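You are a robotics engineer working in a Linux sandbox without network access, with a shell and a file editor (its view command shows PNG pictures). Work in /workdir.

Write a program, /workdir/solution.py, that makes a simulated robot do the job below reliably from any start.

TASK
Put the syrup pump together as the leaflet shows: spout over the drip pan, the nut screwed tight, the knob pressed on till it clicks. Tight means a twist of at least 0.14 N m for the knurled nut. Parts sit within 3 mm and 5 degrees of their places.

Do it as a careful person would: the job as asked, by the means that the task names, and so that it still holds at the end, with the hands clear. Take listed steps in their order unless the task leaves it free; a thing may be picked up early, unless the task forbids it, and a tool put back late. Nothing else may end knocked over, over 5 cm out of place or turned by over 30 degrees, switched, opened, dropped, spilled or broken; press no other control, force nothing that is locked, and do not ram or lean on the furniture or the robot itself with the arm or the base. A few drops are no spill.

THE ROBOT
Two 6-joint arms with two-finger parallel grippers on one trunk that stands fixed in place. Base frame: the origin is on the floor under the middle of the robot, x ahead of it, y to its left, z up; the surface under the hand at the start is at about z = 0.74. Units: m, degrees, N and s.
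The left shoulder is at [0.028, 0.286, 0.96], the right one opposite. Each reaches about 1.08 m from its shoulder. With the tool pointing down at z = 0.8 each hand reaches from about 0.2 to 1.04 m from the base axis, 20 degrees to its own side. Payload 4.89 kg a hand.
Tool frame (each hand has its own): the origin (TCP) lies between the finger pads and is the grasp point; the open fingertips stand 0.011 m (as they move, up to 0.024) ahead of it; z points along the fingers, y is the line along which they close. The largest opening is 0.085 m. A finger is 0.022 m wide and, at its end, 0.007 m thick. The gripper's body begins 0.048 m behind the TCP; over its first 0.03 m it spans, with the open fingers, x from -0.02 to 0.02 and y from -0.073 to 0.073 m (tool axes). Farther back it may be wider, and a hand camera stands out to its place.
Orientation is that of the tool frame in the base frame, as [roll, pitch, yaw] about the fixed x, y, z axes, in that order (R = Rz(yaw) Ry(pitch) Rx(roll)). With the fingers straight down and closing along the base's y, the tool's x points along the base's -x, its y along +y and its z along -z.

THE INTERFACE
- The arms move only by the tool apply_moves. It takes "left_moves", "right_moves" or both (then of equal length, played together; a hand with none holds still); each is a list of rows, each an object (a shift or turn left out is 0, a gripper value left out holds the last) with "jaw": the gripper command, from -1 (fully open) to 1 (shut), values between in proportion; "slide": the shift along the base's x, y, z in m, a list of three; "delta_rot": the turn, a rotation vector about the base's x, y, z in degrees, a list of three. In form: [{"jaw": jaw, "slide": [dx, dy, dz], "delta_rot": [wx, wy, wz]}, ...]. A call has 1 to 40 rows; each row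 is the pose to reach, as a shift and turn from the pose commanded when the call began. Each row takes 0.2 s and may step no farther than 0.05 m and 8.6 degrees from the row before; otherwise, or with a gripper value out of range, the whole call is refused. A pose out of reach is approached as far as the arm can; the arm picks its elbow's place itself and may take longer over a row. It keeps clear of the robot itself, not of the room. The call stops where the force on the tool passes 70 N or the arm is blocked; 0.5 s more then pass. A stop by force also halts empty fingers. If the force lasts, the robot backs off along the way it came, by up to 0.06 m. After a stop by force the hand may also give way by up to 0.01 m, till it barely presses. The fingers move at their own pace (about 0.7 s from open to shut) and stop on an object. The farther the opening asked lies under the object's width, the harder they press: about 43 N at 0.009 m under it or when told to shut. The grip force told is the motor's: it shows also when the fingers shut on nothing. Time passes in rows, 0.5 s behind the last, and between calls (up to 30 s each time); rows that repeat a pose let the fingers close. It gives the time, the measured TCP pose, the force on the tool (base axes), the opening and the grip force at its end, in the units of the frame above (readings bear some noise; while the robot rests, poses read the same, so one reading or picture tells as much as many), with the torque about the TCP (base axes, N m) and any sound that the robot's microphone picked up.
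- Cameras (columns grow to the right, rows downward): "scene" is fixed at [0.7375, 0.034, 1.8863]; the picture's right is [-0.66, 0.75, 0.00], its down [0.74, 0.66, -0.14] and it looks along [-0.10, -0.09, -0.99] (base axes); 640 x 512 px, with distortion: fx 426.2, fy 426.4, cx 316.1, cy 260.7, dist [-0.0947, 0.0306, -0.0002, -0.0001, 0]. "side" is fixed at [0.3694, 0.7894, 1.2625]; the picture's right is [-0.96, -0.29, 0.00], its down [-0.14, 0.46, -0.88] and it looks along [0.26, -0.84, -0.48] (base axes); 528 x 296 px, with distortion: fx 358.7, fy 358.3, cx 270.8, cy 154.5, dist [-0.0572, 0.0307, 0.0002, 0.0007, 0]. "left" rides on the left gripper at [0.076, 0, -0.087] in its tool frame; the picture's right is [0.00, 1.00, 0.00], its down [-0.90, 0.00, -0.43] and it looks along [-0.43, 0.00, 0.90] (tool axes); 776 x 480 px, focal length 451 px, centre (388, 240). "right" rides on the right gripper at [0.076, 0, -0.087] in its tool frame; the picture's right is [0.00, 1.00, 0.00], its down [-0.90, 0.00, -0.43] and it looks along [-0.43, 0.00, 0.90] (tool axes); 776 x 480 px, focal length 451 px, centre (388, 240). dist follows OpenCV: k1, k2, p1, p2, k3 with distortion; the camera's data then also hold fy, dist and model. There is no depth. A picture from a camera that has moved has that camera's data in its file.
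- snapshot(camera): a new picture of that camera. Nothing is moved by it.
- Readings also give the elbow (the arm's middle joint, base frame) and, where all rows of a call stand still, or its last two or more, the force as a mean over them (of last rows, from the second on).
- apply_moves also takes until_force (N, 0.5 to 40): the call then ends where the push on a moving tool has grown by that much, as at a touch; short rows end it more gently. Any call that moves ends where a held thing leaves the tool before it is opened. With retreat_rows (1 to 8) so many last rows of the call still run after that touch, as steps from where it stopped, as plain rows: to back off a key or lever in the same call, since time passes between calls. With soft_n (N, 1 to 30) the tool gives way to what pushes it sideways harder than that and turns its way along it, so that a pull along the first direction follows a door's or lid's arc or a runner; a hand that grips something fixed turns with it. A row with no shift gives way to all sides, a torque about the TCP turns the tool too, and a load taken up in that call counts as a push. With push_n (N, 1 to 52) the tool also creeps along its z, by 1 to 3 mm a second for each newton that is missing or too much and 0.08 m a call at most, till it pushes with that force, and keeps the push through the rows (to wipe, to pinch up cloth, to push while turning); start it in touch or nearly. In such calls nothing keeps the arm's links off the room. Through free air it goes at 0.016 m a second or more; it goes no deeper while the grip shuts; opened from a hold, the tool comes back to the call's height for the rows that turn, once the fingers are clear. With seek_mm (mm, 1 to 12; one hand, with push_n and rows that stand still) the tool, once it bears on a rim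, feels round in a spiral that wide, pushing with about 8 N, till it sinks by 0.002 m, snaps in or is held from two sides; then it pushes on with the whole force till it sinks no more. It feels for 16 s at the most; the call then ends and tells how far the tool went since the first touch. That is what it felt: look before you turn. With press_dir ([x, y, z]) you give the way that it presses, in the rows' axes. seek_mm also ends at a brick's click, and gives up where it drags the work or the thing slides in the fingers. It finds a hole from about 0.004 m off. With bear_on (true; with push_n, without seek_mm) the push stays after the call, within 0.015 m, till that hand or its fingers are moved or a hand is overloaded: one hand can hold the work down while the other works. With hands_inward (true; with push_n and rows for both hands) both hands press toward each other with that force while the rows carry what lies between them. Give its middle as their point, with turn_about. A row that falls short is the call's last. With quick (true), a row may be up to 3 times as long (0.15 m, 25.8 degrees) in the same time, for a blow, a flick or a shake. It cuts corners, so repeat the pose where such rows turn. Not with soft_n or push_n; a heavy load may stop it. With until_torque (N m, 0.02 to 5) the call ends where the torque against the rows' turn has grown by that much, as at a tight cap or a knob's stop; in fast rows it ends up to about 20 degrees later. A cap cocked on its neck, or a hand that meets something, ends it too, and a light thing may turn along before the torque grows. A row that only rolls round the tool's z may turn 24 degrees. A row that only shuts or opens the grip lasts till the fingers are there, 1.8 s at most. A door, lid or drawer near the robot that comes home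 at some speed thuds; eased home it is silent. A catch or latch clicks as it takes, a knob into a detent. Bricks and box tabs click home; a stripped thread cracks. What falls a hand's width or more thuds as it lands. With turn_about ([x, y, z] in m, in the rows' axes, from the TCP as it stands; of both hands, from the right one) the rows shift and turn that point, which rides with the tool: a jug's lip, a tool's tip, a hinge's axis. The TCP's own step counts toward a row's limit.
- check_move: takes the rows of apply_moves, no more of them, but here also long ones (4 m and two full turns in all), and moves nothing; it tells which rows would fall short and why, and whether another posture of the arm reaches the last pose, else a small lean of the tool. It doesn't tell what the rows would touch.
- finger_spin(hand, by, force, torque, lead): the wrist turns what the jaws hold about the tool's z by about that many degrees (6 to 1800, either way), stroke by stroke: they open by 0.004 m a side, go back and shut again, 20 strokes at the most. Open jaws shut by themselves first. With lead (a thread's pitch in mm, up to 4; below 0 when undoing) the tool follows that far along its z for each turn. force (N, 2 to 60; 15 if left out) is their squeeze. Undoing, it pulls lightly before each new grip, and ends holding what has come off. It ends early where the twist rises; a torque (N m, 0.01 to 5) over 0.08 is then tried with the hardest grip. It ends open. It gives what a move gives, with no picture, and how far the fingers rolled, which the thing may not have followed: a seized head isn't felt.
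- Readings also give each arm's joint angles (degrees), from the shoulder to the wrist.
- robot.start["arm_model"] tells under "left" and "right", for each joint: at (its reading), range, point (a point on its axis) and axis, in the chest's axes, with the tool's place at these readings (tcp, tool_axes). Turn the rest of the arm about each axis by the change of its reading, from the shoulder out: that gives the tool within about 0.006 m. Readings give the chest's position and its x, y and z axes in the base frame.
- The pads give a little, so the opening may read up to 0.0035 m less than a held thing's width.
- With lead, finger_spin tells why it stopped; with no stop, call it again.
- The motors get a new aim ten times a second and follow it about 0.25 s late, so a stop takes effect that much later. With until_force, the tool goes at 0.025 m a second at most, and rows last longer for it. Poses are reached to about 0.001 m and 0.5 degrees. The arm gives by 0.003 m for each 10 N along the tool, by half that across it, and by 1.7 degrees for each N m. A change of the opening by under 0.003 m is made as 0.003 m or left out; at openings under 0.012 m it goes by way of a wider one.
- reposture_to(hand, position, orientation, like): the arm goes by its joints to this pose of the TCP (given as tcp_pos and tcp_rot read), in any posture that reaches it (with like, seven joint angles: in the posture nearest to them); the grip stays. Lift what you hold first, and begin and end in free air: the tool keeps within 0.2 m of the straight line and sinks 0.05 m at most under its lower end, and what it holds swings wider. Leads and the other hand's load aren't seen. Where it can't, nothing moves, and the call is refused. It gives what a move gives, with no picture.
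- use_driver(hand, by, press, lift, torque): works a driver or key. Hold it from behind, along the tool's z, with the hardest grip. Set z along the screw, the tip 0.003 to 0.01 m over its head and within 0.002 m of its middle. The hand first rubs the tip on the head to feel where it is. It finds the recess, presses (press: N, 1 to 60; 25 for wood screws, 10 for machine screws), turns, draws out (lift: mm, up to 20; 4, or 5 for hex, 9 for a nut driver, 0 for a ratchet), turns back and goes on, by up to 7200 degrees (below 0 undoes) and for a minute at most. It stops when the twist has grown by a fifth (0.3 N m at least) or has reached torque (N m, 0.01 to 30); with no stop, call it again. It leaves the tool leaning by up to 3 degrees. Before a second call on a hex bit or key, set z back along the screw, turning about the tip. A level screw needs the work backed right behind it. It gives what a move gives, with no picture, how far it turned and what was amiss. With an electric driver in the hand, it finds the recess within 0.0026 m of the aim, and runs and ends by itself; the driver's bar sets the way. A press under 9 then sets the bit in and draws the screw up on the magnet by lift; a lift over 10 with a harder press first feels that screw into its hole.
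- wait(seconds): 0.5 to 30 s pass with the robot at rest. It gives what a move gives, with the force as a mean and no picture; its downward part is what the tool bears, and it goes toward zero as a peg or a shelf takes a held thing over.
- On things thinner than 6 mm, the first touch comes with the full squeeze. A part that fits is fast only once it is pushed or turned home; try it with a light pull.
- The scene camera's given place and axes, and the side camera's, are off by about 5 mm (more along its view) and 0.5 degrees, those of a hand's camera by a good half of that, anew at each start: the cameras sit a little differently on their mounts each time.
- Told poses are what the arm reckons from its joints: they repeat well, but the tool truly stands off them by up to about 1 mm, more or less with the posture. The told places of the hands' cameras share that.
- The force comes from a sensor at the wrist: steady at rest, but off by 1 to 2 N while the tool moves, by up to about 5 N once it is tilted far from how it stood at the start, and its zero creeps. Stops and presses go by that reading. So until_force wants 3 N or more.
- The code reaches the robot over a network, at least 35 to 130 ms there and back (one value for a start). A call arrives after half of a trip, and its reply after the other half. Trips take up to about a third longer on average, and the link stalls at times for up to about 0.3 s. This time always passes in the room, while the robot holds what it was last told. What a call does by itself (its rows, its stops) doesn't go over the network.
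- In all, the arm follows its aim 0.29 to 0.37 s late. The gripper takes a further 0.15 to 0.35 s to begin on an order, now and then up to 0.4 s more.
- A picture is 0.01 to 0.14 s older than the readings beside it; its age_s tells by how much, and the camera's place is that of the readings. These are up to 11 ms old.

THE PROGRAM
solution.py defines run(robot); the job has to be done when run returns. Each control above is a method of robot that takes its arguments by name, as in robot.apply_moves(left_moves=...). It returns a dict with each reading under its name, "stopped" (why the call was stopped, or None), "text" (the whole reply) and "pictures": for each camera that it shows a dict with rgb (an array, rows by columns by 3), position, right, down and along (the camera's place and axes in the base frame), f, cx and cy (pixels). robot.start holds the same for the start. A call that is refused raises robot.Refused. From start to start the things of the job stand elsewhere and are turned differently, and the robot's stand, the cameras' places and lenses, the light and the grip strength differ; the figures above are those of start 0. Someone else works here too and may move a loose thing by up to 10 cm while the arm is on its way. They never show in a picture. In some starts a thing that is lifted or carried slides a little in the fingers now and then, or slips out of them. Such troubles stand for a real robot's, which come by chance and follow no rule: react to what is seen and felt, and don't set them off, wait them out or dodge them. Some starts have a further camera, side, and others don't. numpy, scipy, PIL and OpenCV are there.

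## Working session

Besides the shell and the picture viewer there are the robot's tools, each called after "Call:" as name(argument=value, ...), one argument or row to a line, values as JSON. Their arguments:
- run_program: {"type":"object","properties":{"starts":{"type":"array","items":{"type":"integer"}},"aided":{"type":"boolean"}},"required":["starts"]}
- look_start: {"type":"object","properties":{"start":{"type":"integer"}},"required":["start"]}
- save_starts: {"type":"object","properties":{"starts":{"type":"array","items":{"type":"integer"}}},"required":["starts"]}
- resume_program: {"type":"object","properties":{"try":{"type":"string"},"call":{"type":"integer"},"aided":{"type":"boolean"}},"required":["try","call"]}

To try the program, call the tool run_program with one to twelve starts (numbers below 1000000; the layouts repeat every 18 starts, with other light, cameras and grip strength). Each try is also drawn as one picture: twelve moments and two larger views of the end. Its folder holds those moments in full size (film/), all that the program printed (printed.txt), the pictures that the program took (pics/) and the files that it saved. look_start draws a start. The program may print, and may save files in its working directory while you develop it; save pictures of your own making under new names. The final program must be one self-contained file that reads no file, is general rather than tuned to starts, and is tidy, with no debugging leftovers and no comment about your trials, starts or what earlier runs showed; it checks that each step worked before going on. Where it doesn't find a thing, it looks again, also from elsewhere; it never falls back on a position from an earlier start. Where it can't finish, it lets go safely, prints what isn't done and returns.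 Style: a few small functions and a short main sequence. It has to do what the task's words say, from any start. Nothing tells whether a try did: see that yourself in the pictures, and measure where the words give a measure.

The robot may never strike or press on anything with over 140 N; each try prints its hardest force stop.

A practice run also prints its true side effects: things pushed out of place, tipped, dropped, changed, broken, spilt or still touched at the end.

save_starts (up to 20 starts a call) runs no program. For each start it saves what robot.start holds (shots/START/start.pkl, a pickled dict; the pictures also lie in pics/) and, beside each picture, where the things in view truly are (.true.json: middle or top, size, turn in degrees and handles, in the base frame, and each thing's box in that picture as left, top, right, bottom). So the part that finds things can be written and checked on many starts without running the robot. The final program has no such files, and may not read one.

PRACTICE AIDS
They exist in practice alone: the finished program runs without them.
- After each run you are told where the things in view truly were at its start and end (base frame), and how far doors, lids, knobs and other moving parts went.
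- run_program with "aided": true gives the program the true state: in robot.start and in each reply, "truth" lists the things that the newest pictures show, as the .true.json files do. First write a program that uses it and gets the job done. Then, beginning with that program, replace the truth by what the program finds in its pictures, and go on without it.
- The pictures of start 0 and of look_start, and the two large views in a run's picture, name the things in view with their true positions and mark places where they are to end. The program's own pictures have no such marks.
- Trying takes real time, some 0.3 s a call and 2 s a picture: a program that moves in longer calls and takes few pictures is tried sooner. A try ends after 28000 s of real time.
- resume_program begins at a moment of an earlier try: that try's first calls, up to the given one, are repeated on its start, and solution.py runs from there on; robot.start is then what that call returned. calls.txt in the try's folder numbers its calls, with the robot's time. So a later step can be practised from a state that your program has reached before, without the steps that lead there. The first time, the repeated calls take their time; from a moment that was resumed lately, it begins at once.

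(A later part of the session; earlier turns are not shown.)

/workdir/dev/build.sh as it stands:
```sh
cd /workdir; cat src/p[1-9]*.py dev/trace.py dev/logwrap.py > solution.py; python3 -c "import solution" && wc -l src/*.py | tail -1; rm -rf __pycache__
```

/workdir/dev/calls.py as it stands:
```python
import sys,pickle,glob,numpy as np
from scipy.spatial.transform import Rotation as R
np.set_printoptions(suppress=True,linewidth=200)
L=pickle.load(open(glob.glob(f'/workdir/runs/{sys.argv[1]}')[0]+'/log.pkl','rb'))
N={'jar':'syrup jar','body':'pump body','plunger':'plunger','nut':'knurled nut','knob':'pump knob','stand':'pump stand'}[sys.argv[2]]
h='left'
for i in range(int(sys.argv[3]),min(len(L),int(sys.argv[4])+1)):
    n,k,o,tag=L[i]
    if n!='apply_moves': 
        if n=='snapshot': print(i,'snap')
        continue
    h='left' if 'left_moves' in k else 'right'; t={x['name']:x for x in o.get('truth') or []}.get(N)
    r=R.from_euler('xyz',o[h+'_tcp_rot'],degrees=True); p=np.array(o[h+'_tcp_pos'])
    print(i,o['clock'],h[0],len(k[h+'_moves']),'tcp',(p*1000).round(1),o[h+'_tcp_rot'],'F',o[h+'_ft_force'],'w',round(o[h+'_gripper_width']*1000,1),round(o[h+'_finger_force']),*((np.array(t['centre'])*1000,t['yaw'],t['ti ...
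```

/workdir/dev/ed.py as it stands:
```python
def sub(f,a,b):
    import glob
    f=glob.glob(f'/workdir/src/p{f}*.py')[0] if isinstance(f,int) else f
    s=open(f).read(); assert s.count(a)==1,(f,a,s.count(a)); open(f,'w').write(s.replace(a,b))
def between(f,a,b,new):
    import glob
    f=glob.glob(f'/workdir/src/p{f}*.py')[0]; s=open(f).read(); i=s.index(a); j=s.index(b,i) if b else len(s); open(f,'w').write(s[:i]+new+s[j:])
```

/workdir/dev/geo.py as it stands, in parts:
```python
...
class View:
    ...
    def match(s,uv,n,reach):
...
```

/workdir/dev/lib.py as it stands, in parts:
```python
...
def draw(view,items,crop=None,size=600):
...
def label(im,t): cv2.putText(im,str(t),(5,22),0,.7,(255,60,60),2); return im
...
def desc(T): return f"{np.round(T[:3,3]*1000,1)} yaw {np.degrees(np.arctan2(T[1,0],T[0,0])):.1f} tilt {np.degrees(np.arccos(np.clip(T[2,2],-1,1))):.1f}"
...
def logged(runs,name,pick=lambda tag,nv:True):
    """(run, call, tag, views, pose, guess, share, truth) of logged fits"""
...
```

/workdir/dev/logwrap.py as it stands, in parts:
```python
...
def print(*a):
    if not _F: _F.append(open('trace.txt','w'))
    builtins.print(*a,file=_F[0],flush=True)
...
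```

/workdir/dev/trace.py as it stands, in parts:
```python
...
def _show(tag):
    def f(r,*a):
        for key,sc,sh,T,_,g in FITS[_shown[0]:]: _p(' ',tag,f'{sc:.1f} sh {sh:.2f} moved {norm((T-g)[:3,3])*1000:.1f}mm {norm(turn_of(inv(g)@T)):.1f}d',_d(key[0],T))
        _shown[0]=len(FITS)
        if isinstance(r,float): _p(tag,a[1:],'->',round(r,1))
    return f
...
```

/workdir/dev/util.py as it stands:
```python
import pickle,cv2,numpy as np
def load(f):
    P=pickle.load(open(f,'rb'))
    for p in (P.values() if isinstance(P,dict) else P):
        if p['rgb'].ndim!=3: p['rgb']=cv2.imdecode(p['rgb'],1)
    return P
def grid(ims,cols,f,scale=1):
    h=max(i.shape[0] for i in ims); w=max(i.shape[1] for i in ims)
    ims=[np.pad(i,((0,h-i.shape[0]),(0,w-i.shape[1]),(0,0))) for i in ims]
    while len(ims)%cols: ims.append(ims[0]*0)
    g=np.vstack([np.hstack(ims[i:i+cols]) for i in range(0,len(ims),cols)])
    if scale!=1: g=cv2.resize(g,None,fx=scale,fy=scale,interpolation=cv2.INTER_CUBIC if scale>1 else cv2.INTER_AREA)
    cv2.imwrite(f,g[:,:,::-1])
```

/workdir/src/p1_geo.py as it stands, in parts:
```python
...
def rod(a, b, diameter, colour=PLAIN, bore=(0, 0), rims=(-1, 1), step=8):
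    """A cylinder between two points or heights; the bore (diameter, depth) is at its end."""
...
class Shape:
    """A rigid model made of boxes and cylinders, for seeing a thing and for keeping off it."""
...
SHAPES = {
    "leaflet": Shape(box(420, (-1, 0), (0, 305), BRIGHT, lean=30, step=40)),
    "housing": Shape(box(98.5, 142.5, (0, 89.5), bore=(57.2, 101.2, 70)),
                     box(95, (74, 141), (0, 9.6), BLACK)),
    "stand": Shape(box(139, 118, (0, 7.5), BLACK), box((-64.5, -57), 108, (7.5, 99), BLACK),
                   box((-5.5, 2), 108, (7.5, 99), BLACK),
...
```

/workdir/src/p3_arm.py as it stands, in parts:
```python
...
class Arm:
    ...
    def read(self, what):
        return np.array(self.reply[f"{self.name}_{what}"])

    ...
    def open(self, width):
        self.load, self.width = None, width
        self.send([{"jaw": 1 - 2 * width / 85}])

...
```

Call:
run_program(
  starts=[37,41,43,47,48,51],
  aided=true,
)

```text
start 37: the program ran to its end; ended at 851 s after 395 calls; force stops 0; side effects: none; picture: runs/024_start37/film.png
truly, at the start (base frame, m): syrup jar middle [0.837, 0.078, 0.79], turned 20.0 degrees; pump body middle [0.703, -0.175, 0.772], turned 167.0 degrees; plunger middle [0.79, -0.173, 0.806], turned -103.0 degrees; knurled nut middle [0.805, 0.188, 0.749], turned -164.0 degrees; pump knob middle [0.801, -0.308, 0.754], turned 17.0 degrees; pump stand middle [0.793, -0.123, 0.79], turned -103.0 degrees
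truly, at the end (base frame, m): syrup jar middle [0.72, 0.08, 0.81], turned 89.0 degrees; pump body middle [0.688, 0.081, 0.841], turned -91.0 degrees; plunger middle [0.739, 0.079, 0.897], turned 47.0 degrees; knurled nut middle [0.739, 0.079, 0.902], turned -43.0 degrees; pump knob middle [0.739, 0.079, 0.957], turned 46.0 degrees
The pump is put together.

start 41: the program ran to its end; ended at 1142 s after 356 calls; force stops 0; side effects: none; picture: runs/024_start41/film.png
truly, at the start (base frame, m): syrup jar middle [0.908, 0.342, 0.79], turned 154.0 degrees; pump body middle [0.817, -0.273, 0.772], turned 63.0 degrees; plunger middle [0.882, -0.204, 0.806], turned -55.0 degrees; knurled nut middle [0.759, 0.212, 0.749], turned -10.0 degrees; pump knob middle [0.826, -0.541, 0.754], turned 18.0 degrees; pump stand middle [0.857, -0.171, 0.79], turned -57.0 degrees
truly, at the end (base frame, m): syrup jar middle [0.769, -0.02, 0.81], turned -90.0 degrees; pump body middle [0.738, -0.02, 0.841], turned -90.0 degrees; plunger middle [0.792, -0.024, 0.915], turned -44.0 degrees; knurled nut middle [0.759, 0.212, 0.749], turned -10.0 degrees; pump knob middle [0.826, -0.541, 0.754], turned 18.0 degrees; leaflet middle [1.125, 0.086, 0.873], turned -91.0 degrees; pump stand middle [0.86, -0.17, 0.79], turned -56.0 degrees
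ABORT

start 43: the program ran to its end; ended at 1176 s after 500 calls; force stops 0; side effects: none; picture: runs/024_start43/film.png
truly, at the start (base frame, m): syrup jar middle [0.663, 0.127, 0.79], turned -27.0 degrees; pump body middle [0.534, -0.262, 0.766], turned -157.0 degrees; plunger middle [0.782, -0.293, 0.805], turned -94.0 degrees; knurled nut middle [0.659, 0.353, 0.749], turned 72.0 degrees; pump knob middle [0.697, -0.424, 0.754], turned 18.0 degrees; pump stand middle [0.785, -0.245, 0.79], turned -94.0 degrees
truly, at the end (base frame, m): syrup jar middle [0.72, -0.07, 0.81], turned -91.0 degrees; pump body middle [0.689, -0.069, 0.841], turned -91.0 degrees; plunger middle [0.74, -0.07, 0.897], turned -42.0 degrees; knurled nut middle [0.74, -0.071, 0.902], turned 14.0 degrees; pump knob middle [0.74, -0.07, 0.957], turned -103.0 degrees
The pump is put together.

start 47: the program ran to its end; ended at 723 s after 378 calls; force stops 0; side effects: none; picture: runs/024_start47/film.png
truly, at the start (base frame, m): syrup jar middle [0.632, 0.367, 0.79], turned 45.0 degrees; pump body middle [0.425, -0.296, 0.766], turned 7.0 degrees; plunger middle [0.584, -0.348, 0.805], turned -88.0 degrees; knurled nut middle [0.723, 0.067, 0.749], turned 0.0 degrees; pump knob middle [0.712, -0.443, 0.754], turned -151.0 degrees; pump stand middle [0.583, -0.3, 0.79], turned -88.0 degrees
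truly, at the end (base frame, m): syrup jar middle [0.67, -0.12, 0.81], turned 89.0 degrees; pump body middle [0.638, -0.119, 0.841], turned -92.0 degrees; plunger middle [0.689, -0.121, 0.897], turned 46.0 degrees; knurled nut middle [0.689, -0.121, 0.902], turned -6.0 degrees; pump knob middle [0.689, -0.12, 0.957], turned -60.0 degrees
The pump is put together.

start 48: the program ran to its end; ended at 828 s after 386 calls; force stops 0; side effects: none; picture: runs/024_start48/film.png
truly, at the start (base frame, m): syrup jar middle [0.738, 0.258, 0.79], turned 55.0 degrees; pump body middle [0.998, 0.052, 0.766], turned 3.0 degrees; plunger middle [0.905, -0.271, 0.805], turned -70.0 degrees; knurled nut middle [0.851, 0.243, 0.749], turned -27.0 degrees; pump knob middle [0.75, -0.316, 0.754], turned 147.0 degrees
truly, at the end (base frame, m): syrup jar middle [0.82, -0.02, 0.81], turned 89.0 degrees; pump body middle [0.788, -0.019, 0.841], turned -92.0 degrees; plunger middle [0.839, -0.021, 0.897], turned 8.0 degrees; knurled nut middle [0.839, -0.021, 0.902], turned -58.0 degrees; pump knob middle [0.839, -0.021, 0.957], turned 116.0 degrees
The pump is put together.

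start 51: the program ran to its end; ended at 1473 s after 640 calls; force stops 0; side effects: none; picture: runs/024_start51/film.png
truly, at the start (base frame, m): syrup jar middle [0.761, 0.296, 0.79], turned -73.0 degrees; pump body middle [0.737, -0.129, 0.821], turned 165.0 degrees; plunger middle [0.805, -0.288, 0.805], turned -90.0 degrees; knurled nut middle [0.557, 0.204, 0.749], turned 64.0 degrees; pump knob middle [0.838, -0.434, 0.754], turned 113.0 degrees; pump stand middle [0.805, -0.24, 0.79], turned -90.0 degrees
truly, at the end (base frame, m): syrup jar middle [0.77, -0.07, 0.81], turned -91.0 degrees; pump body middle [0.739, -0.069, 0.841], turned -92.0 degrees; plunger middle [0.79, -0.071, 0.898], turned 14.0 degrees; knurled nut middle [0.79, -0.071, 0.902], turned 152.0 degrees; pump knob middle [0.963, -0.188, 0.754], turned -27.0 degrees
Not fitted: knob.
```

```bash
cd /workdir; cat > dev/brief.sh <<'E'
for d in /workdir/runs/$1; do echo "== $(basename $d)"; grep -E "PLAN|Trying|SEEK|STOPPED|HEARD|SHORT|REFUSED|lower False|\] inspect|calls|Not fitted" $d/trace.txt | grep -v "it sank and" | sed -E "s/the (left|right) tool went since the first touch//; s/stopped in row//" | cut -c1-${2:-130}; done
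E
sh dev/brief.sh '024_*'
```

```text
== 024_start37
[27 100s] PLAN jar seat 2.2 left 56 [  0. -38.  91.] lean 0 0
[79 188s] inspect ('jar',) -> 2.1
[88 218s] PLAN body seat 2.1 right 27 [  0. -20.  25.] lean 47 30
[126 lower ] SEEK [': [0.001, 0.0012, -0.0055]']
[143 322s] inspect ('body',) -> 1.7
[151 354s] PLAN plunger seat 0.5 right 12 [ 0.  0. 97.] lean 8 0
[163 sight ] STOPPED:  4 (right hand): the held thing left the tool; the commanded pose is now the measured one
[169 387s] inspect ('plunger',) -> inf
[177 412s] PLAN plunger seat 0.5 right 12 [ 0.  0. 97.] lean 5 8
[236 506s] inspect ('plunger',) -> 0.2
[244 530s] PLAN nut seat 1.5 left 37 [ 0.  0. 14.] lean 0 0
[296 619s] inspect ('nut',) -> 8.1
[332 739s] inspect ('nut',) -> 0.9
[341 764s] PLAN knob seat 0.6 right 39 [ 0.  0. 18.] lean 8 8
[376 lower ] SEEK [': [-0.0021, -0.0019, -0.0112]']
[384 press ] HEARD: snap
[393 841s] inspect ('knob',) -> -0.7
calls 396 pictures 71 clock 850.5 cpu 240
== 024_start41
[26 94s] PLAN jar seat 0.6 left 56 [ 0.  0. 91.] lean 0 0
[79 179s] inspect ('jar',) -> 0.6
[87 208s] PLAN body seat 5.9 left 27 [  0. -20.  25.] lean 45 45
[144 314s] inspect ('body',) -> 1.3
[155 348s] PLAN plunger seat 0.4 right 12 [ 0.  0. 97.] lean 5 0
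[196 lower ] SEEK [': [0.004, -0.0038, -0.0436]']
[212 443s] inspect ('plunger',) -> inf
Trying again: the plunger is nowhere to be seen
Trying again: the plunger is nowhere to be seen
calls 357 pictures 85 clock 1142.0 cpu 837
== 024_start43
[25 91s] PLAN jar seat 0.6 right 56 [ 0.  0. 91.] lean 0 0
[80 183s] inspect ('jar',) -> 2.6
[138 454s] PLAN jar seat 0.9 left 56 [ 0.  0. 91.] lean 0 0
[191 562s] inspect ('jar',) -> 0.6
[200 591s] PLAN body seat 3.5 left 27 [  0. -20.  25.] lean 35 45
[259 699s] inspect ('body',) -> 2.3
[267 728s] PLAN plunger seat 0.2 right 12 [ 0.  0. 97.] lean 1 0
[316 807s] inspect ('plunger',) -> 0.8
[325 831s] PLAN nut seat 1.3 left 37 [ 0.  0. 14.] lean 0 0
[375 906s] inspect ('nut',) -> 6.2
[409 1017s] inspect ('nut',) -> -0.8
[419 1040s] PLAN knob seat 0.3 right 39 [ 0.  0. 18.] lean 0 0
[432 sight ] STOPPED:  14 (right hand): the held thing left the tool; the commanded pose is now the measured one
[432 sight ] HEARD: thud
[438 1075s] inspect ('knob',) -> inf
[446 1091s] PLAN knob seat 1.2 right 39 [ 0.  0. 18.] lean 50 8
[489 press ] HEARD: snap
[498 1166s] inspect ('knob',) -> -1.4
calls 501 pictures 97 clock 1175.6 cpu 518
== 024_start47
[25 84s] PLAN jar seat 0.6 left 56 [ 0.  0. 91.] lean 0 0
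[78 166s] inspect ('jar',) -> 0.7
[87 193s] PLAN body seat 3.7 right 27 [  0. -20.  25.] lean 43 45
[145 287s] inspect ('body',) -> -0.4
[153 314s] PLAN plunger seat 0.2 right 12 [ 0.  0. 97.] lean 1 0
[192 lower ] SEEK [': [-0.0008, 0.0027, -0.0446]']
[218 416s] inspect ('plunger',) -> -1.4
[227 440s] PLAN nut seat 0.9 left 37 [ 0.  0. 14.] lean 0 0
[280 517s] inspect ('nut',) -> 9.6
[315 624s] inspect ('nut',) -> 0.2
[325 647s] PLAN knob seat 0.3 right 39 [ 0.  0. 18.] lean 0 0
[368 press ] HEARD: snap
[377 716s] inspect ('knob',) -> -1.3
calls 379 pictures 63 clock 722.9 cpu 196
== 024_start48
[26 96s] PLAN jar seat 0.9 left 56 [ 0.  0. 91.] lean 0 0
[78 180s] inspect ('jar',) -> 1.2
[88 212s] PLAN body ASIDE 4.5 left 27 [  0. -20. -30.] lean 26 26
[113 294s] PLAN body seat 2.0 left 27 [  0. -20.  25.] lean 49 30
[171 393s] inspect ('body',) -> -1.5
[180 424s] PLAN plunger seat 0.6 right 12 [ 0.  0. 97.] lean 9 8
[230 505s] inspect ('plunger',) -> 0.1
[239 531s] PLAN nut seat 2.3 left 37 [ 0.  0. 18.] lean 8 8
[288 607s] inspect ('nut',) -> 9.3
[323 724s] inspect ('nut',) -> -0.2
[332 747s] PLAN knob seat 0.8 right 39 [ 0.  0. 18.] lean 8 8
[375 press ] HEARD: snap
[384 819s] inspect ('knob',) -> -0.5
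calls 387 pictures 68 clock 827.8 cpu 267
== 024_start51
[35 111s] PLAN body ASIDE 1.9 right 27 [  0. -20.  25.] lean 37 49
[60 184s] PLAN jar seat 0.7 left 56 [ 0.  0. 91.] lean 0 0
Trying again: the jar has been moved
[72 213s] PLAN jar seat 0.7 left 56 [ 0.  0. 91.] lean 0 0
[125 298s] inspect ('jar',) -> 1.1
[134 326s] PLAN body seat 2.1 right 27 [  0. -20.  25.] lean 49 30
[188 413s] inspect ('body',) -> 1.8
[196 441s] PLAN plunger seat 0.2 right 12 [ 0.  0. 97.] lean 0 0
[246 lower ] SEEK [': [0.0042, 0.0041, -0.0103]']
[297 578s] inspect ('plunger',) -> 13.0
[328 627s] inspect ('plunger',) -> 13.6
[359 675s] inspect ('plunger',) -> 13.7
[389 724s] inspect ('plunger',) -> 12.7
[429 781s] inspect ('plunger',) -> -0.3
[437 805s] PLAN nut seat 1.1 right 37 [ 0.  0. 14.] lean 0 0
[490 890s] inspect ('nut',) -> 9.2
[522 995s] inspect ('nut',) -> 0.8
[531 1016s] PLAN knob seat 0.3 right 39 [ 0.  0. 18.] lean 0 0
[543 sight ] STOPPED:  18 (right hand): the held thing left the tool; the commanded pose is now the measured one
[543 sight ] HEARD: thud
[549 1050s] inspect ('knob',) -> inf
Trying again: no hand gets at the knob
Trying again: no hand gets at the knob
Trying again: no hand gets at the knob
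Trying again: no hand gets at the knob
Trying again: no hand gets at the knob
Trying again: no hand gets at the knob
Trying again: no hand gets at the knob
Trying again: no hand gets at the knob
Trying again: no hand gets at the knob
Not fitted: knob.
calls 641 pictures 107 clock 1473.2 cpu 702
```

```bash
cd /workdir && cat > dev/tr.sh <<'E'
awk -v a=$2 -v b=$3 '{ if (match($0,/^\[[0-9]+/)) n=substr($0,2,RLENGTH-1)+0; if (n>=a && n<=b) print }' /workdir/runs/$1/trace.txt | tr -s ' ' | cut -c1-${4:-190}
E
sh dev/tr.sh 024_start41 155 225; python3 dev/calls.py 024_start41 plunger 182 204 | cut -c1-150; echo; sh dev/tr.sh 024_start51 186 297
```

```text
[155 348s] locate 6.6 sh 0.61 moved 0.1mm 0.1d plunger [ 883.2 -204.5 799.2] yaw 170.0 tilt 5.4 ERR [ 1.2 -0.5 -6.8] yaw -55.0 tilt 9
[155 348s] locate 12.5 sh 0.70 moved 0.6mm 0.1d stand [ 857.2 -172.5 788.5] yaw -57.3 tilt 0.4 ERR [ 0.2 -1.5 -1.5] yaw -57.0 tilt 0
[155 348s] PLAN plunger seat 0.4 right 12 [ 0. 0. 97.] lean 5 0
[164 372s] pre 1.4 sh 0.33 moved 1.0mm 0.0d plunger [ 882.7 -205.4 799.2] yaw 170.1 tilt 5.5 ERR [ 1.7 -1.4 -56.8] yaw -55.0 tilt 9
[166 373s] load 4.7 sh 0.60 moved 10.5mm 9.7d plunger [ 881.5 -204.8 851.6] yaw 170.3 tilt 14.2 ERR [ 0.5 -0.8 -4.4] yaw -55.0 tilt 9
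[166 373s] load ({'housing': array([[ 0.00252052, -0.99999682, 0.00002623, 0.77052434],
 [ 0.99999682, 0.00252052, -0.00001058, -0.02011131],
 [ 0.00001052, 0.00002625, 1. , 0.73955166],
 [ 0. , 0. , 0. , 1. ]]), 'leaflet': array([[ 0.00946554, -0.99995032, -0.00312291, 1.03049562],
 [ 0.99994682, 0.00947819, -0.00406359, 0.08683613],
 [ 0.00409298, -0.00308428, 0.99998687, 0.74157933],
 [ 0. , 0. , 0. , 1. ]]), 'nut': array([[ 1. , 0.00001913, -0.00000723, 0.75437796],
 [-0.00001913, 1. , 0.00000371, 0.20999256],
 [ 0.00000723, -0.00000371, 1. , 0.740006 ],
 [ 0. , 0. , 0. , 1. ]]), 'knob': array([[-0.26583107, -0.86507485, -0.42541667, 0.8302998 ],
 [ 0.45842455, -0.5016428 , 0.73362213, -0.55263094],
 [-0.84804527, -0.00000189, 0.52992379, 0.74977049],
 [ 0. , 0. , 0. , 1. ]]), 'stand': array([[ 0.53985238, 0.84174235, 0.00540645, 0.8569607 ],
 [-0.84173851, 0.53987323, -0.00362856, -0.17234332],
 [-0.00597311, -0.00259193, 0.9999788 , 0.73895766],
 [ 0. , 0. , 0. , 1. ]]), 'jar': array([[ 0.00438881, -0.99998915, 0.00156458, 0.76989378],
 [ 0.9999892 , 0.0043912 , 0.00152533, -0.0197413 ],
 [-0.00153218, 0.00155787, 0.99999761, 0.76005967],
 [ 0. , 0. , 0. , 1. ]]), 'body': array([[ 0.00902133, -0.99994997, -0.00432018, 0.76985084],
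 [ 0.99988979, 0.00896967, 0.01183018, -0.0203551 ],
 [-0.01179084, -0.00442643, 0.99992069, 0.86135912],
 [ 0. , 0. , 0. , 1. ]])},) -> 10.5
[172 381s] sight 7.9 sh 0.66 moved 0.5mm 0.3d body [739.8 -20. 842. ] yaw 89.8 tilt 0.7 ERR [ 0.8 -0. 1. ] yaw -90.0 tilt 0
[175 386s] load 5.1 sh 0.64 moved 1.2mm 0.5d plunger [789.1 -19.5 984.5] yaw 179.7 tilt 0.4 ERR [ 0.1 -0.5 -3.5] yaw -44.0 tilt 6
[175 386s] load ({'housing': array([[ 0.00252052, -0.99999682, 0.00002623, 0.77052434],
 [ 0.99999682, 0.00252052, -0.00001058, -0.02011131],
 [ 0.00001052, 0.00002625, 1. , 0.73955166],
 [ 0. , 0. , 0. , 1. ]]), 'leaflet': array([[ 0.00946554, -0.99995032, -0.00312291, 1.03049562],
 [ 0.99994682, 0.00947819, -0.00406359, 0.08683613],
 [ 0.00409298, -0.00308428, 0.99998687, 0.74157933],
 [ 0. , 0. , 0. , 1. ]]), 'nut': array([[ 1. , 0.00001913, -0.00000723, 0.75437796],
 [-0.00001913, 1. , 0.00000371, 0.20999256],
 [ 0.00000723, -0.00000371, 1. , 0.740006 ],
 [ 0. , 0. , 0. , 1. ]]), 'knob': array([[-0.26583107, -0.86507485, -0.42541667, 0.8302998 ],
 [ 0.45842455, -0.5016428 , 0.73362213, -0.55263094],
 [-0.84804527, -0.00000189, 0.52992379, 0.74977049],
 [ 0. , 0. , 0. , 1. ]]), 'stand': array([[ 0.53985238, 0.84174235, 0.00540645, 0.8569607 ],
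 [-0.84173851, 0.53987323, -0.00362856, -0.17234332],
 [-0.00597311, -0.00259193, 0.9999788 , 0.73895766],
 [ 0. , 0. , 0. , 1. ]]), 'jar': array([[ 0.00438881, -0.99998915, 0.00156458, 0.76989378],
 [ 0.9999892 , 0.0043912 , 0.00152533, -0.0197413 ],
 [-0.00153218, 0.00155787, 0.99999761, 0.76005967],
 [ 0. , 0. , 0. , 1. ]]), 'body': array([[ 0.00361231, -0.99998305, -0.00456722, 0.76960789],
 [ 0.99992836, 0.00355992, 0.01142773, -0.01992659],
 [-0.01141128, -0.00460817, 0.99992427, 0.86135709],
 [ 0. , 0. , 0. , 1. ]])},) -> 1.2
[182 393s] load 5.3 sh 0.65 moved 1.5mm 0.2d plunger [788.5 -20.1 967.9] yaw 179.7 tilt 0.2 ERR [ 0.5 -0.1 -3.1] yaw -44.0 tilt 6
[182 393s] load ({'housing': array([[ 0.00252052, -0.99999682, 0.00002623, 0.77052434],
 [ 0.99999682, 0.00252052, -0.00001058, -0.02011131],
 [ 0.00001052, 0.00002625, 1. , 0.73955166],
 [ 0. , 0. , 0. , 1. ]]), 'leaflet': array([[ 0.00946554, -0.99995032, -0.00312291, 1.03049562],
 [ 0.99994682, 0.00947819, -0.00406359, 0.08683613],
 [ 0.00409298, -0.00308428, 0.99998687, 0.74157933],
 [ 0. , 0. , 0. , 1. ]]), 'nut': array([[ 1. , 0.00001913, -0.00000723, 0.75437796],
 [-0.00001913, 1. , 0.00000371, 0.20999256],
 [ 0.00000723, -0.00000371, 1. , 0.740006 ],
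 [ 0. , 0. , 0. , 1. ]]), 'knob': array([[-0.26583107, -0.86507485, -0.42541667, 0.8302998 ],
 [ 0.45842455, -0.5016428 , 0.73362213, -0.55263094],
 [-0.84804527, -0.00000189, 0.52992379, 0.74977049],
 [ 0. , 0. , 0. , 1. ]]), 'stand': array([[ 0.53985238, 0.84174235, 0.00540645, 0.8569607 ],
 [-0.84173851, 0.53987323, -0.00362856, -0.17234332],
 [-0.00597311, -0.00259193, 0.9999788 , 0.73895766],
 [ 0. , 0. , 0. , 1. ]]), 'jar': array([[ 0.00438881, -0.99998915, 0.00156458, 0.76989378],
 [ 0.9999892 , 0.0043912 , 0.00152533, -0.0197413 ],
 [-0.00153218, 0.00155787, 0.99999761, 0.76005967],
 [ 0. , 0. , 0. , 1. ]]), 'body': array([[ 0.00361231, -0.99998305, -0.00456722, 0.76960789],
 [ 0.99992836, 0.00355992, 0.01142773, -0.01992659],
 [-0.01141128, -0.00460817, 0.99992427, 0.86135709],
 [ 0. , 0. , 0. , 1. ]])},) -> 1.5
[195 406s] press 17N steps 13 over floor 11.3 -> 2.9 side [-0.4 0.8] peak [-0.4, 0.6, 16.7] end [ 0.2 1.3 4.3 0.02 -0.02 -0.02]
[196 lower ] STOPPED: stopped in row 2 (right hand): it sank and bears again, or is held from two sides; the commanded pose is now t
[196 lower ] SEEK ['the right tool went since the first touch: [0.004, -0.0038, -0.0436]']
[197 426s] lower True [ 1.2 -1.6 13.2]
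[204 432s] press 25N steps 7 over floor 16.0 -> 16.0 side [-0.4 0.2] peak [-1.2, 0.2, 25.4] end [ 1. 0.6 6. 0.03 -0.06 0. ]
[212 443s] inspect 4.3 sh 0.47 moved 5.3mm 0.2d plunger [789.5 -23.2 912.9] yaw 89.9 tilt 0.2 ERR [-2.5 0.8 -2.1] yaw -44.0 tilt 5
[212 443s] inspect ('plunger',) -> inf
Trying again: the plunger is nowhere to be seen
Trying again: the plunger is nowhere to be seen
ABORT
calls 357 pictures 85 clock 1142.0 cpu 837
182 snap
183 395.0 r 1 tcp [ 793.1  -27.9 1013.9] [-179.6, -10.2, 119.6] F [-0.7, 0.9, -0.7] w 11.5 36 [788. -20. 968.] -44.0 6 in [ 1. -0. 47.]  
184 395.9 r 1 tcp [ 793.   -27.9 1012.5] [-179.6, -10.2, 119.6] F [-0.6, 1.1, -0.9] w 11.5 37 [788. -20. 967.] -44.0 6 in [ 1. -0. 46.]  
185 396.8 r 1 tcp [ 793.   -27.8 1010.3] [-179.7, -10.2, 119.6] F [-1.1, 0.7, -1.1] w 11.5 37 [788. -20. 965.] -44.0 6 in [ 1. -0. 46.]  
186 397.7 r 1 tcp [ 792.1  -26.7 1008.3] [-179.7, -10.2, 119.6] F [-0.4, 1.1, -1.1] w 11.5 37 [787. -19. 963.] -44.0 6 in [ 1. -0. 46.]  
187 398.6 r 1 tcp [ 792.3  -27.2 1008. ] [-179.6, -10.2, 119.6] F [-0.6, 1.0, 2.1] w 11.5 38 [788. -20. 962.] -44.0 6 in [ 0.  0. 47.]  
188 399.5 r 1 tcp [ 792.5  -27.3 1007.6] [-179.7, -10.3, 119.6] F [-0.5, 0.8, 5.6] w 11.5 37 [788. -20. 962.] -44.0 6 in [ 0. -0. 46.]  
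189 400.4 r 1 tcp [ 792.5  -27.4 1007.6] [-179.7, -10.4, 119.6] F [-0.6, 1.0, 9.3] w 11.5 37 [788. -20. 962.] -44.0 6 in [ 0. -0. 46.]  
190 401.2 r 1 tcp [ 792.6  -27.1 1007.6] [-179.7, -10.2, 119.6] F [-0.7, -0.4, 12.9] w 11.5 37 [788. -20. 962.] -44.0 6 in [ 0. -0. 46.]  
191 402.1 r 1 tcp [ 792.6  -27.6 1007.6] [-179.8, -10.4, 119.6] F [-0.4, 0.6, 16.7] w 11.5 37 [788. -20. 962.] -44.0 6 in [ 1. -0. 46.]  
192 403.0 r 1 tcp [ 792.7  -27.6 1007.5] [-179.8, -10.4, 119.6] F [-0.5, 0.5, 16.6] w 11.5 37 [788. -20. 962.] -44.0 6 in [ 1. -0. 46.]  
193 403.9 r 1 tcp [ 792.7  -27.6 1007.5] [-179.8, -10.4, 119.6] F [-0.2, 0.3, 16.7] w 11.5 37 [788. -20. 962.] -44.0 6 in [ 1. -0. 46.]  
194 404.8 r 1 tcp [ 792.2  -27.6 1007.6] [-180.0, -10.2, 119.2] F [1.0, 1.2, 16.3] w 11.5 36 [788. -20. 962.] -45.0 6 in [ 0.  0. 46.]  
195 405.7 r 1 tcp [ 792.5  -27.3 1007.6] [-179.7, -10.2, 119.1] F [0.0, 1.8, 3.7] w 11.5 37 [788. -20. 962.] -45.0 6 in [ 0. -0. 46.]  
196 423.2 r 2 tcp [796.6 -31.2 964.1] [-179.1, -11.6, 119.8] F [-0.5, 1.2, -3.3] w 11.5 37 [791. -24. 919.] -44.0 5 in [-0. -1. 46.] STOP 
197 425.5 r 8 tcp [796.9 -31.1 960. ] [-179.3, -11.8, 119.8] F [-1.7, 0.8, 14.5] w 11.5 36 [792. -24. 915.] -44.0 5 in [-1. -0. 46.]  
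198 426.4 r 1 tcp [796.9 -31.1 960. ] [-179.3, -11.8, 119.8] F [-2.3, 0.5, 16.3] w 11.5 37 [792. -24. 915.] -44.0 5 in [-1. -0. 46.]  
199 427.3 r 1 tcp [796.7 -31.1 960. ] [-179.5, -11.7, 119.9] F [-1.0, 0.4, 20.1] w 11.5 36 [792. -24. 915.] -44.0 5 in [-1. -0. 46.]  
200 428.2 r 1 tcp [796.6 -31.1 960. ] [-179.6, -11.7, 119.9] F [-1.0, 0.6, 24.0] w 11.5 36 [792. -24. 915.] -44.0 5 in [-1. -0. 46.]  
201 429.1 r 1 tcp [796.6 -31.1 960. ] [-179.5, -11.7, 120.2] F [-1.8, 0.1, 25.3] w 11.5 37 [792. -24. 915.] -44.0 5 in [-1. -0. 46.]  
202 430.0 r 1 tcp [796.4 -31.2 960. ] [-179.7, -11.7, 120.3] F [1.9, 0.9, 23.8] w 11.5 37 [792. -24. 915.] -44.0 5 in [-1.  0. 46.]  
203 430.9 r 1 tcp [796.4 -31.2 960. ] [-179.7, -11.7, 120.3] F [-1.2, 0.2, 25.4] w 11.5 37 [792. -24. 915.] -44.0 5 in [-1.  0. 46.]  
204 431.8 r 1 tcp [796.5 -30.9 960. ] [-179.5, -11.6, 120.2] F [0.8, 1.1, 5.4] w 11.5 37 [792. -24. 915.] -44.0 5 in [-1. -0. 46.]  

[188 413s] inspect 9.3 sh 0.68 moved 1.9mm 0.6d body [740.4 -69.1 842.3] yaw 90.5 tilt 0.2 ERR [1.4 0.9 1.3] yaw -89.0 tilt 0
[188 413s] inspect 5.5 sh 0.71 moved 0.8mm 0.7d jar [769.1 -70. 809.9] yaw 90.6 tilt 0.3 ERR [-0.9 -0. -0.1] yaw -90.0 tilt 0
[188 413s] inspect ('body',) -> 1.8
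[196 441s] locate 9.3 sh 0.74 moved 0.0mm 0.0d plunger [ 805.2 -286.8 802.4] yaw -140.0 tilt 0.3 ERR [ 0.2 1.2 -2.6] yaw -90.0 tilt 0
[196 441s] locate 5.3 sh 0.51 moved 4.8mm 0.5d knob [ 839.2 -435. 756.7] yaw 120.5 tilt 58.0 ERR [ 1.2 -1. 2.7] yaw 113.0 tilt 0
[196 441s] locate 12.0 sh 0.70 moved 0.5mm 0.1d stand [ 806. -239.3 788.8] yaw -89.8 tilt 0.4 ERR [ 1. 0.7 -1.2] yaw -90.0 tilt 0
[196 441s] PLAN plunger seat 0.2 right 12 [ 0. 0. 97.] lean 0 0
[205 466s] pre 4.9 sh 0.59 moved 0.6mm 0.0d plunger [ 805.2 -287.4 802.4] yaw -140.0 tilt 0.3 ERR [ 1.2 0.6 -53.6] yaw -90.0 tilt 1
[207 467s] load 5.1 sh 0.59 moved 3.2mm 2.6d plunger [ 804.7 -287.7 851.9] yaw -140.0 tilt 2.6 ERR [ 0.7 0.3 -4.1] yaw -90.0 tilt 1
[207 467s] load ({'housing': array([[ 0.00117187, -0.99999931, -0.00003964, 0.77020007],
 [ 0.99999931, 0.00117186, 0.00004891, -0.07036164],
 [-0.00004886, -0.0000397 , 1. , 0.73854033],
 [ 0. , 0. , 0. , 1. ]]), 'leaflet': array([[ 0.05106953, -0.99869094, -0.00288416, 0.9476883 ],
 [ 0.99869059, 0.05107776, -0.0028567 , 0.07580109],
 [ 0.00300028, -0.0027345 , 0.99999176, 0.74094363],
 [ 0. , 0. , 0. , 1. ]]), 'nut': array([[ 1. , -0.00000146, 0.00001353, 0.55595992],
 [ 0.00000146, 1. , 0.00002188, 0.20345902],
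 [-0.00001353, -0.00002188, 1. , 0.73999683],
 [ 0. , 0. , 0. , 1. ]]), 'knob': array([[-0.26933547, -0.8612131 , -0.43101091, 0.84502211],
 [ 0.45642924, -0.50824404, 0.73031524, -0.44497213],
 [-0.84801577, -0.00002619, 0.52997099, 0.74968185],
 [ 0. , 0. , 0. , 1. ]]), 'stand': array([[ 0.00397387, 0.99999201, -0.00042803, 0.80599889],
 [-0.99996548, 0.00397064, -0.00729918, -0.23893111],
 [-0.00729742, 0.00045702, 0.99997327, 0.73929482],
 [ 0. , 0. , 0. , 1. ]]), 'jar': array([[-0.01020787, -0.99993649, -0.00477706, 0.76928929],
 [ 0.99994167, -0.01022456, 0.00348168, -0.0701892 ],
 [-0.0035303 , -0.00474124, 0.99998253, 0.75988705],
 [ 0. , 0. , 0. , 1. ]]), 'body': array([[-0.00873471, -0.99995612, -0.00338496, 0.77020751],
 [ 0.99995914, -0.00872675, -0.00235777, -0.06885973],
 [ 0.00232813, -0.00340541, 0.99999149, 0.86163766],
 [ 0. , 0. , 0. , 1. ]])},) -> 3.2
[213 478s] sight 7.6 sh 0.66 moved 0.6mm 1.1d body [740.8 -69.8 841.9] yaw 91.6 tilt 0.3 ERR [1.8 0.2 0.9] yaw -89.0 tilt 0
[216 482s] load 5.0 sh 0.58 moved 2.3mm 1.1d plunger [790.7 -68.1 981.2] yaw -29.8 tilt 1.1 ERR [0.7 0.9 0.2] yaw 15.0 tilt 2
[216 482s] load ({'housing': array([[ 0.00117187, -0.99999931, -0.00003964, 0.77020007],
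 [ 0.99999931, 0.00117186, 0.00004891, -0.07036164],
 [-0.00004886, -0.0000397 , 1. , 0.73854033],
 [ 0. , 0. , 0. , 1. ]]), 'leaflet': array([[ 0.05106953, -0.99869094, -0.00288416, 0.9476883 ],
 [ 0.99869059, 0.05107776, -0.0028567 , 0.07580109],
 [ 0.00300028, -0.0027345 , 0.99999176, 0.74094363],
 [ 0. , 0. , 0. , 1. ]]), 'nut': array([[ 1. , -0.00000146, 0.00001353, 0.55595992],
 [ 0.00000146, 1. , 0.00002188, 0.20345902],
 [-0.00001353, -0.00002188, 1. , 0.73999683],
 [ 0. , 0. , 0. , 1. ]]), 'knob': array([[-0.26933547, -0.8612131 , -0.43101091, 0.84502211],
 [ 0.45642924, -0.50824404, 0.73031524, -0.44497213],
 [-0.84801577, -0.00002619, 0.52997099, 0.74968185],
 [ 0. , 0. , 0. , 1. ]]), 'stand': array([[ 0.00397387, 0.99999201, -0.00042803, 0.80599889],
 [-0.99996548, 0.00397064, -0.00729918, -0.23893111],
 [-0.00729742, 0.00045702, 0.99997327, 0.73929482],
 [ 0. , 0. , 0. , 1. ]]), 'jar': array([[-0.01020787, -0.99993649, -0.00477706, 0.76928929],
 [ 0.99994167, -0.01022456, 0.00348168, -0.0701892 ],
 [-0.0035303 , -0.00474124, 0.99998253, 0.75988705],
 [ 0. , 0. , 0. , 1. ]]), 'body': array([[-0.02874581, -0.99957945, -0.00382062, 0.77062659],
 [ 0.99958158, -0.02873315, -0.00332623, -0.0689694 ],
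 [ 0.00321506, -0.00391463, 0.99998717, 0.86124098],
 [ 0. , 0. , 0. , 1. ]])},) -> 2.3
[223 490s] load 5.6 sh 0.68 moved 3.9mm 1.8d plunger [789.4 -70.3 967.8] yaw -29.8 tilt 1.6 ERR [-0.6 -0.3 -0.2] yaw 15.0 tilt 0
[223 490s] load ({'housing': array([[ 0.00117187, -0.99999931, -0.00003964, 0.77020007],
 [ 0.99999931, 0.00117186, 0.00004891, -0.07036164],
 [-0.00004886, -0.0000397 , 1. , 0.73854033],
 [ 0. , 0. , 0. , 1. ]]), 'leaflet': array([[ 0.05106953, -0.99869094, -0.00288416, 0.9476883 ],
 [ 0.99869059, 0.05107776, -0.0028567 , 0.07580109],
 [ 0.00300028, -0.0027345 , 0.99999176, 0.74094363],
 [ 0. , 0. , 0. , 1. ]]), 'nut': array([[ 1. , -0.00000146, 0.00001353, 0.55595992],
 [ 0.00000146, 1. , 0.00002188, 0.20345902],
 [-0.00001353, -0.00002188, 1. , 0.73999683],
 [ 0. , 0. , 0. , 1. ]]), 'knob': array([[-0.26933547, -0.8612131 , -0.43101091, 0.84502211],
 [ 0.45642924, -0.50824404, 0.73031524, -0.44497213],
 [-0.84801577, -0.00002619, 0.52997099, 0.74968185],
 [ 0. , 0. , 0. , 1. ]]), 'stand': array([[ 0.00397387, 0.99999201, -0.00042803, 0.80599889],
 [-0.99996548, 0.00397064, -0.00729918, -0.23893111],
 [-0.00729742, 0.00045702, 0.99997327, 0.73929482],
 [ 0. , 0. , 0. , 1. ]]), 'jar': array([[-0.01020787, -0.99993649, -0.00477706, 0.76928929],
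 [ 0.99994167, -0.01022456, 0.00348168, -0.0701892 ],
 [-0.0035303 , -0.00474124, 0.99998253, 0.75988705],
 [ 0. , 0. , 0. , 1. ]]), 'body': array([[-0.02874581, -0.99957945, -0.00382062, 0.77062659],
 [ 0.99958158, -0.02873315, -0.00332623, -0.0689694 ],
 [ 0.00321506, -0.00391463, 0.99998717, 0.86124098],
 [ 0. , 0. , 0. , 1. ]])},) -> 3.9
[228 495s] load 5.8 sh 0.67 moved 9.4mm 8.5d plunger [791.4 -68. 967.2] yaw -30.2 tilt 8.5 ERR [-0.6 -0. -0.8] yaw 15.0 tilt 1
[228 495s] load ({'housing': array([[ 0.00117187, -0.99999931, -0.00003964, 0.77020007],
 [ 0.99999931, 0.00117186, 0.00004891, -0.07036164],
 [-0.00004886, -0.0000397 , 1. , 0.73854033],
 [ 0. , 0. , 0. , 1. ]]), 'leaflet': array([[ 0.05106953, -0.99869094, -0.00288416, 0.9476883 ],
 [ 0.99869059, 0.05107776, -0.0028567 , 0.07580109],
 [ 0.00300028, -0.0027345 , 0.99999176, 0.74094363],
 [ 0. , 0. , 0. , 1. ]]), 'nut': array([[ 1. , -0.00000146, 0.00001353, 0.55595992],
 [ 0.00000146, 1. , 0.00002188, 0.20345902],
 [-0.00001353, -0.00002188, 1. , 0.73999683],
 [ 0. , 0. , 0. , 1. ]]), 'knob': array([[-0.26933547, -0.8612131 , -0.43101091, 0.84502211],
 [ 0.45642924, -0.50824404, 0.73031524, -0.44497213],
 [-0.84801577, -0.00002619, 0.52997099, 0.74968185],
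 [ 0. , 0. , 0. , 1. ]]), 'stand': array([[ 0.00397387, 0.99999201, -0.00042803, 0.80599889],
 [-0.99996548, 0.00397064, -0.00729918, -0.23893111],
 [-0.00729742, 0.00045702, 0.99997327, 0.73929482],
 [ 0. , 0. , 0. , 1. ]]), 'jar': array([[-0.01020787, -0.99993649, -0.00477706, 0.76928929],
 [ 0.99994167, -0.01022456, 0.00348168, -0.0701892 ],
 [-0.0035303 , -0.00474124, 0.99998253, 0.75988705],
 [ 0. , 0. , 0. , 1. ]]), 'body': array([[-0.02874581, -0.99957945, -0.00382062, 0.77062659],
 [ 0.99958158, -0.02873315, -0.00332623, -0.0689694 ],
 [ 0.00321506, -0.00391463, 0.99998717, 0.86124098],
 [ 0. , 0. , 0. , 1. ]])},) -> 9.4
[233 500s] load 6.0 sh 0.68 moved 0.1mm 0.1d plunger [789.8 -68. 967.8] yaw -30.2 tilt 0.4 ERR [-0.2 -0. -1.2] yaw 15.0 tilt 7
[233 500s] load ({'housing': array([[ 0.00117187, -0.99999931, -0.00003964, 0.77020007],
 [ 0.99999931, 0.00117186, 0.00004891, -0.07036164],
 [-0.00004886, -0.0000397 , 1. , 0.73854033],
 [ 0. , 0. , 0. , 1. ]]), 'leaflet': array([[ 0.05106953, -0.99869094, -0.00288416, 0.9476883 ],
 [ 0.99869059, 0.05107776, -0.0028567 , 0.07580109],
 [ 0.00300028, -0.0027345 , 0.99999176, 0.74094363],
 [ 0. , 0. , 0. , 1. ]]), 'nut': array([[ 1. , -0.00000146, 0.00001353, 0.55595992],
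 [ 0.00000146, 1. , 0.00002188, 0.20345902],
 [-0.00001353, -0.00002188, 1. , 0.73999683],
 [ 0. , 0. , 0. , 1. ]]), 'knob': array([[-0.26933547, -0.8612131 , -0.43101091, 0.84502211],
 [ 0.45642924, -0.50824404, 0.73031524, -0.44497213],
 [-0.84801577, -0.00002619, 0.52997099, 0.74968185],
 [ 0. , 0. , 0. , 1. ]]), 'stand': array([[ 0.00397387, 0.99999201, -0.00042803, 0.80599889],
 [-0.99996548, 0.00397064, -0.00729918, -0.23893111],
 [-0.00729742, 0.00045702, 0.99997327, 0.73929482],
 [ 0. , 0. , 0. , 1. ]]), 'jar': array([[-0.01020787, -0.99993649, -0.00477706, 0.76928929],
 [ 0.99994167, -0.01022456, 0.00348168, -0.0701892 ],
 [-0.0035303 , -0.00474124, 0.99998253, 0.75988705],
 [ 0. , 0. , 0. , 1. ]]), 'body': array([[-0.02874581, -0.99957945, -0.00382062, 0.77062659],
 [ 0.99958158, -0.02873315, -0.00332623, -0.0689694 ],
 [ 0.00321506, -0.00391463, 0.99998717, 0.86124098],
 [ 0. , 0. , 0. , 1. ]])},) -> 0.1
[245 512s] press 17N steps 12 over floor 11.3 -> 4.7 side [ 0.7 -0.1] peak [0.6, 1.2, 17.4] end [ 0.2 0.3 4.6 0.05 0.04 -0.01]
[246 lower ] STOPPED: stopped in row 2 (right hand): it sank and bears again, or is held from two sides; the commanded pose is now t
[246 lower ] SEEK ['the right tool went since the first touch: [0.0042, 0.0041, -0.0103]']
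[247 528s] lower True [ 4.7 2.9 51.8]
[289 567s] press 25N steps 42 over floor 54.7 -> 17.7 side [-3.2 -1.2] peak [-1.3, 1.2, 25.9] end [ 1.8 0.6 6. 0.04 -0.17 0.02]
[297 578s] inspect 6.4 sh 0.61 moved 5.6mm 0.3d plunger [793.3 -64.7 911.9] yaw 89.9 tilt 0.3 ERR [ 0.3 1.3 -3.1] yaw 16.0 tilt 6
[297 578s] inspect 8.9 sh 0.71 moved 1.0mm 0.4d body [740.4 -68.7 842. ] yaw 91.3 tilt 0.3 ERR [1.4 1.3 1. ] yaw -89.0 tilt 0
[297 578s] inspect ('plunger',) -> 13.0
```

```bash
cd /workdir && python3 - <<'E'
exec(open('/workdir/dev/ed.py').read())
sub('dev/trace.py',"if isinstance(r,float):","if isinstance(r,float) and tag=='inspect':")
E
for d in runs/024_*; do grep -vE "^ +\[|load \(\{" $d/trace.txt > /tmp/x && cp /tmp/x $d/trace.txt; done
cat > /tmp/a.py <<'E'
exec(open('/workdir/dev/lib.py').read())
ims=[]
for run,c,tag,V,T,g,sh,tr in logged(['024_start51','017_start39'],'plunger'):
    if run[-2:]=='51' and c in(223,228): ims.append(label(draw(V[0],[(SHAPES['plunger'],T)],12,700),c)); ims.append(draw(V[0],[(Shape(rod(0,.1,1),rod(115,115.1,1)),T)],45,700))
    if run[-2:]=='39' and len(V)==2 and tr and tr['tilt']>80 and len(ims)<2: print(c,sh,desc(T)); ims+=[draw(v,[(SHAPES['plunger'],T)],12,700) for v in V]
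grid(ims,3,'pics/a.png')
E
python3 /tmp/a.py
```

```text
154 0.5865709725182319 [ 871.2 -335.8  743.3] yaw 40.1 tilt 84.3
```

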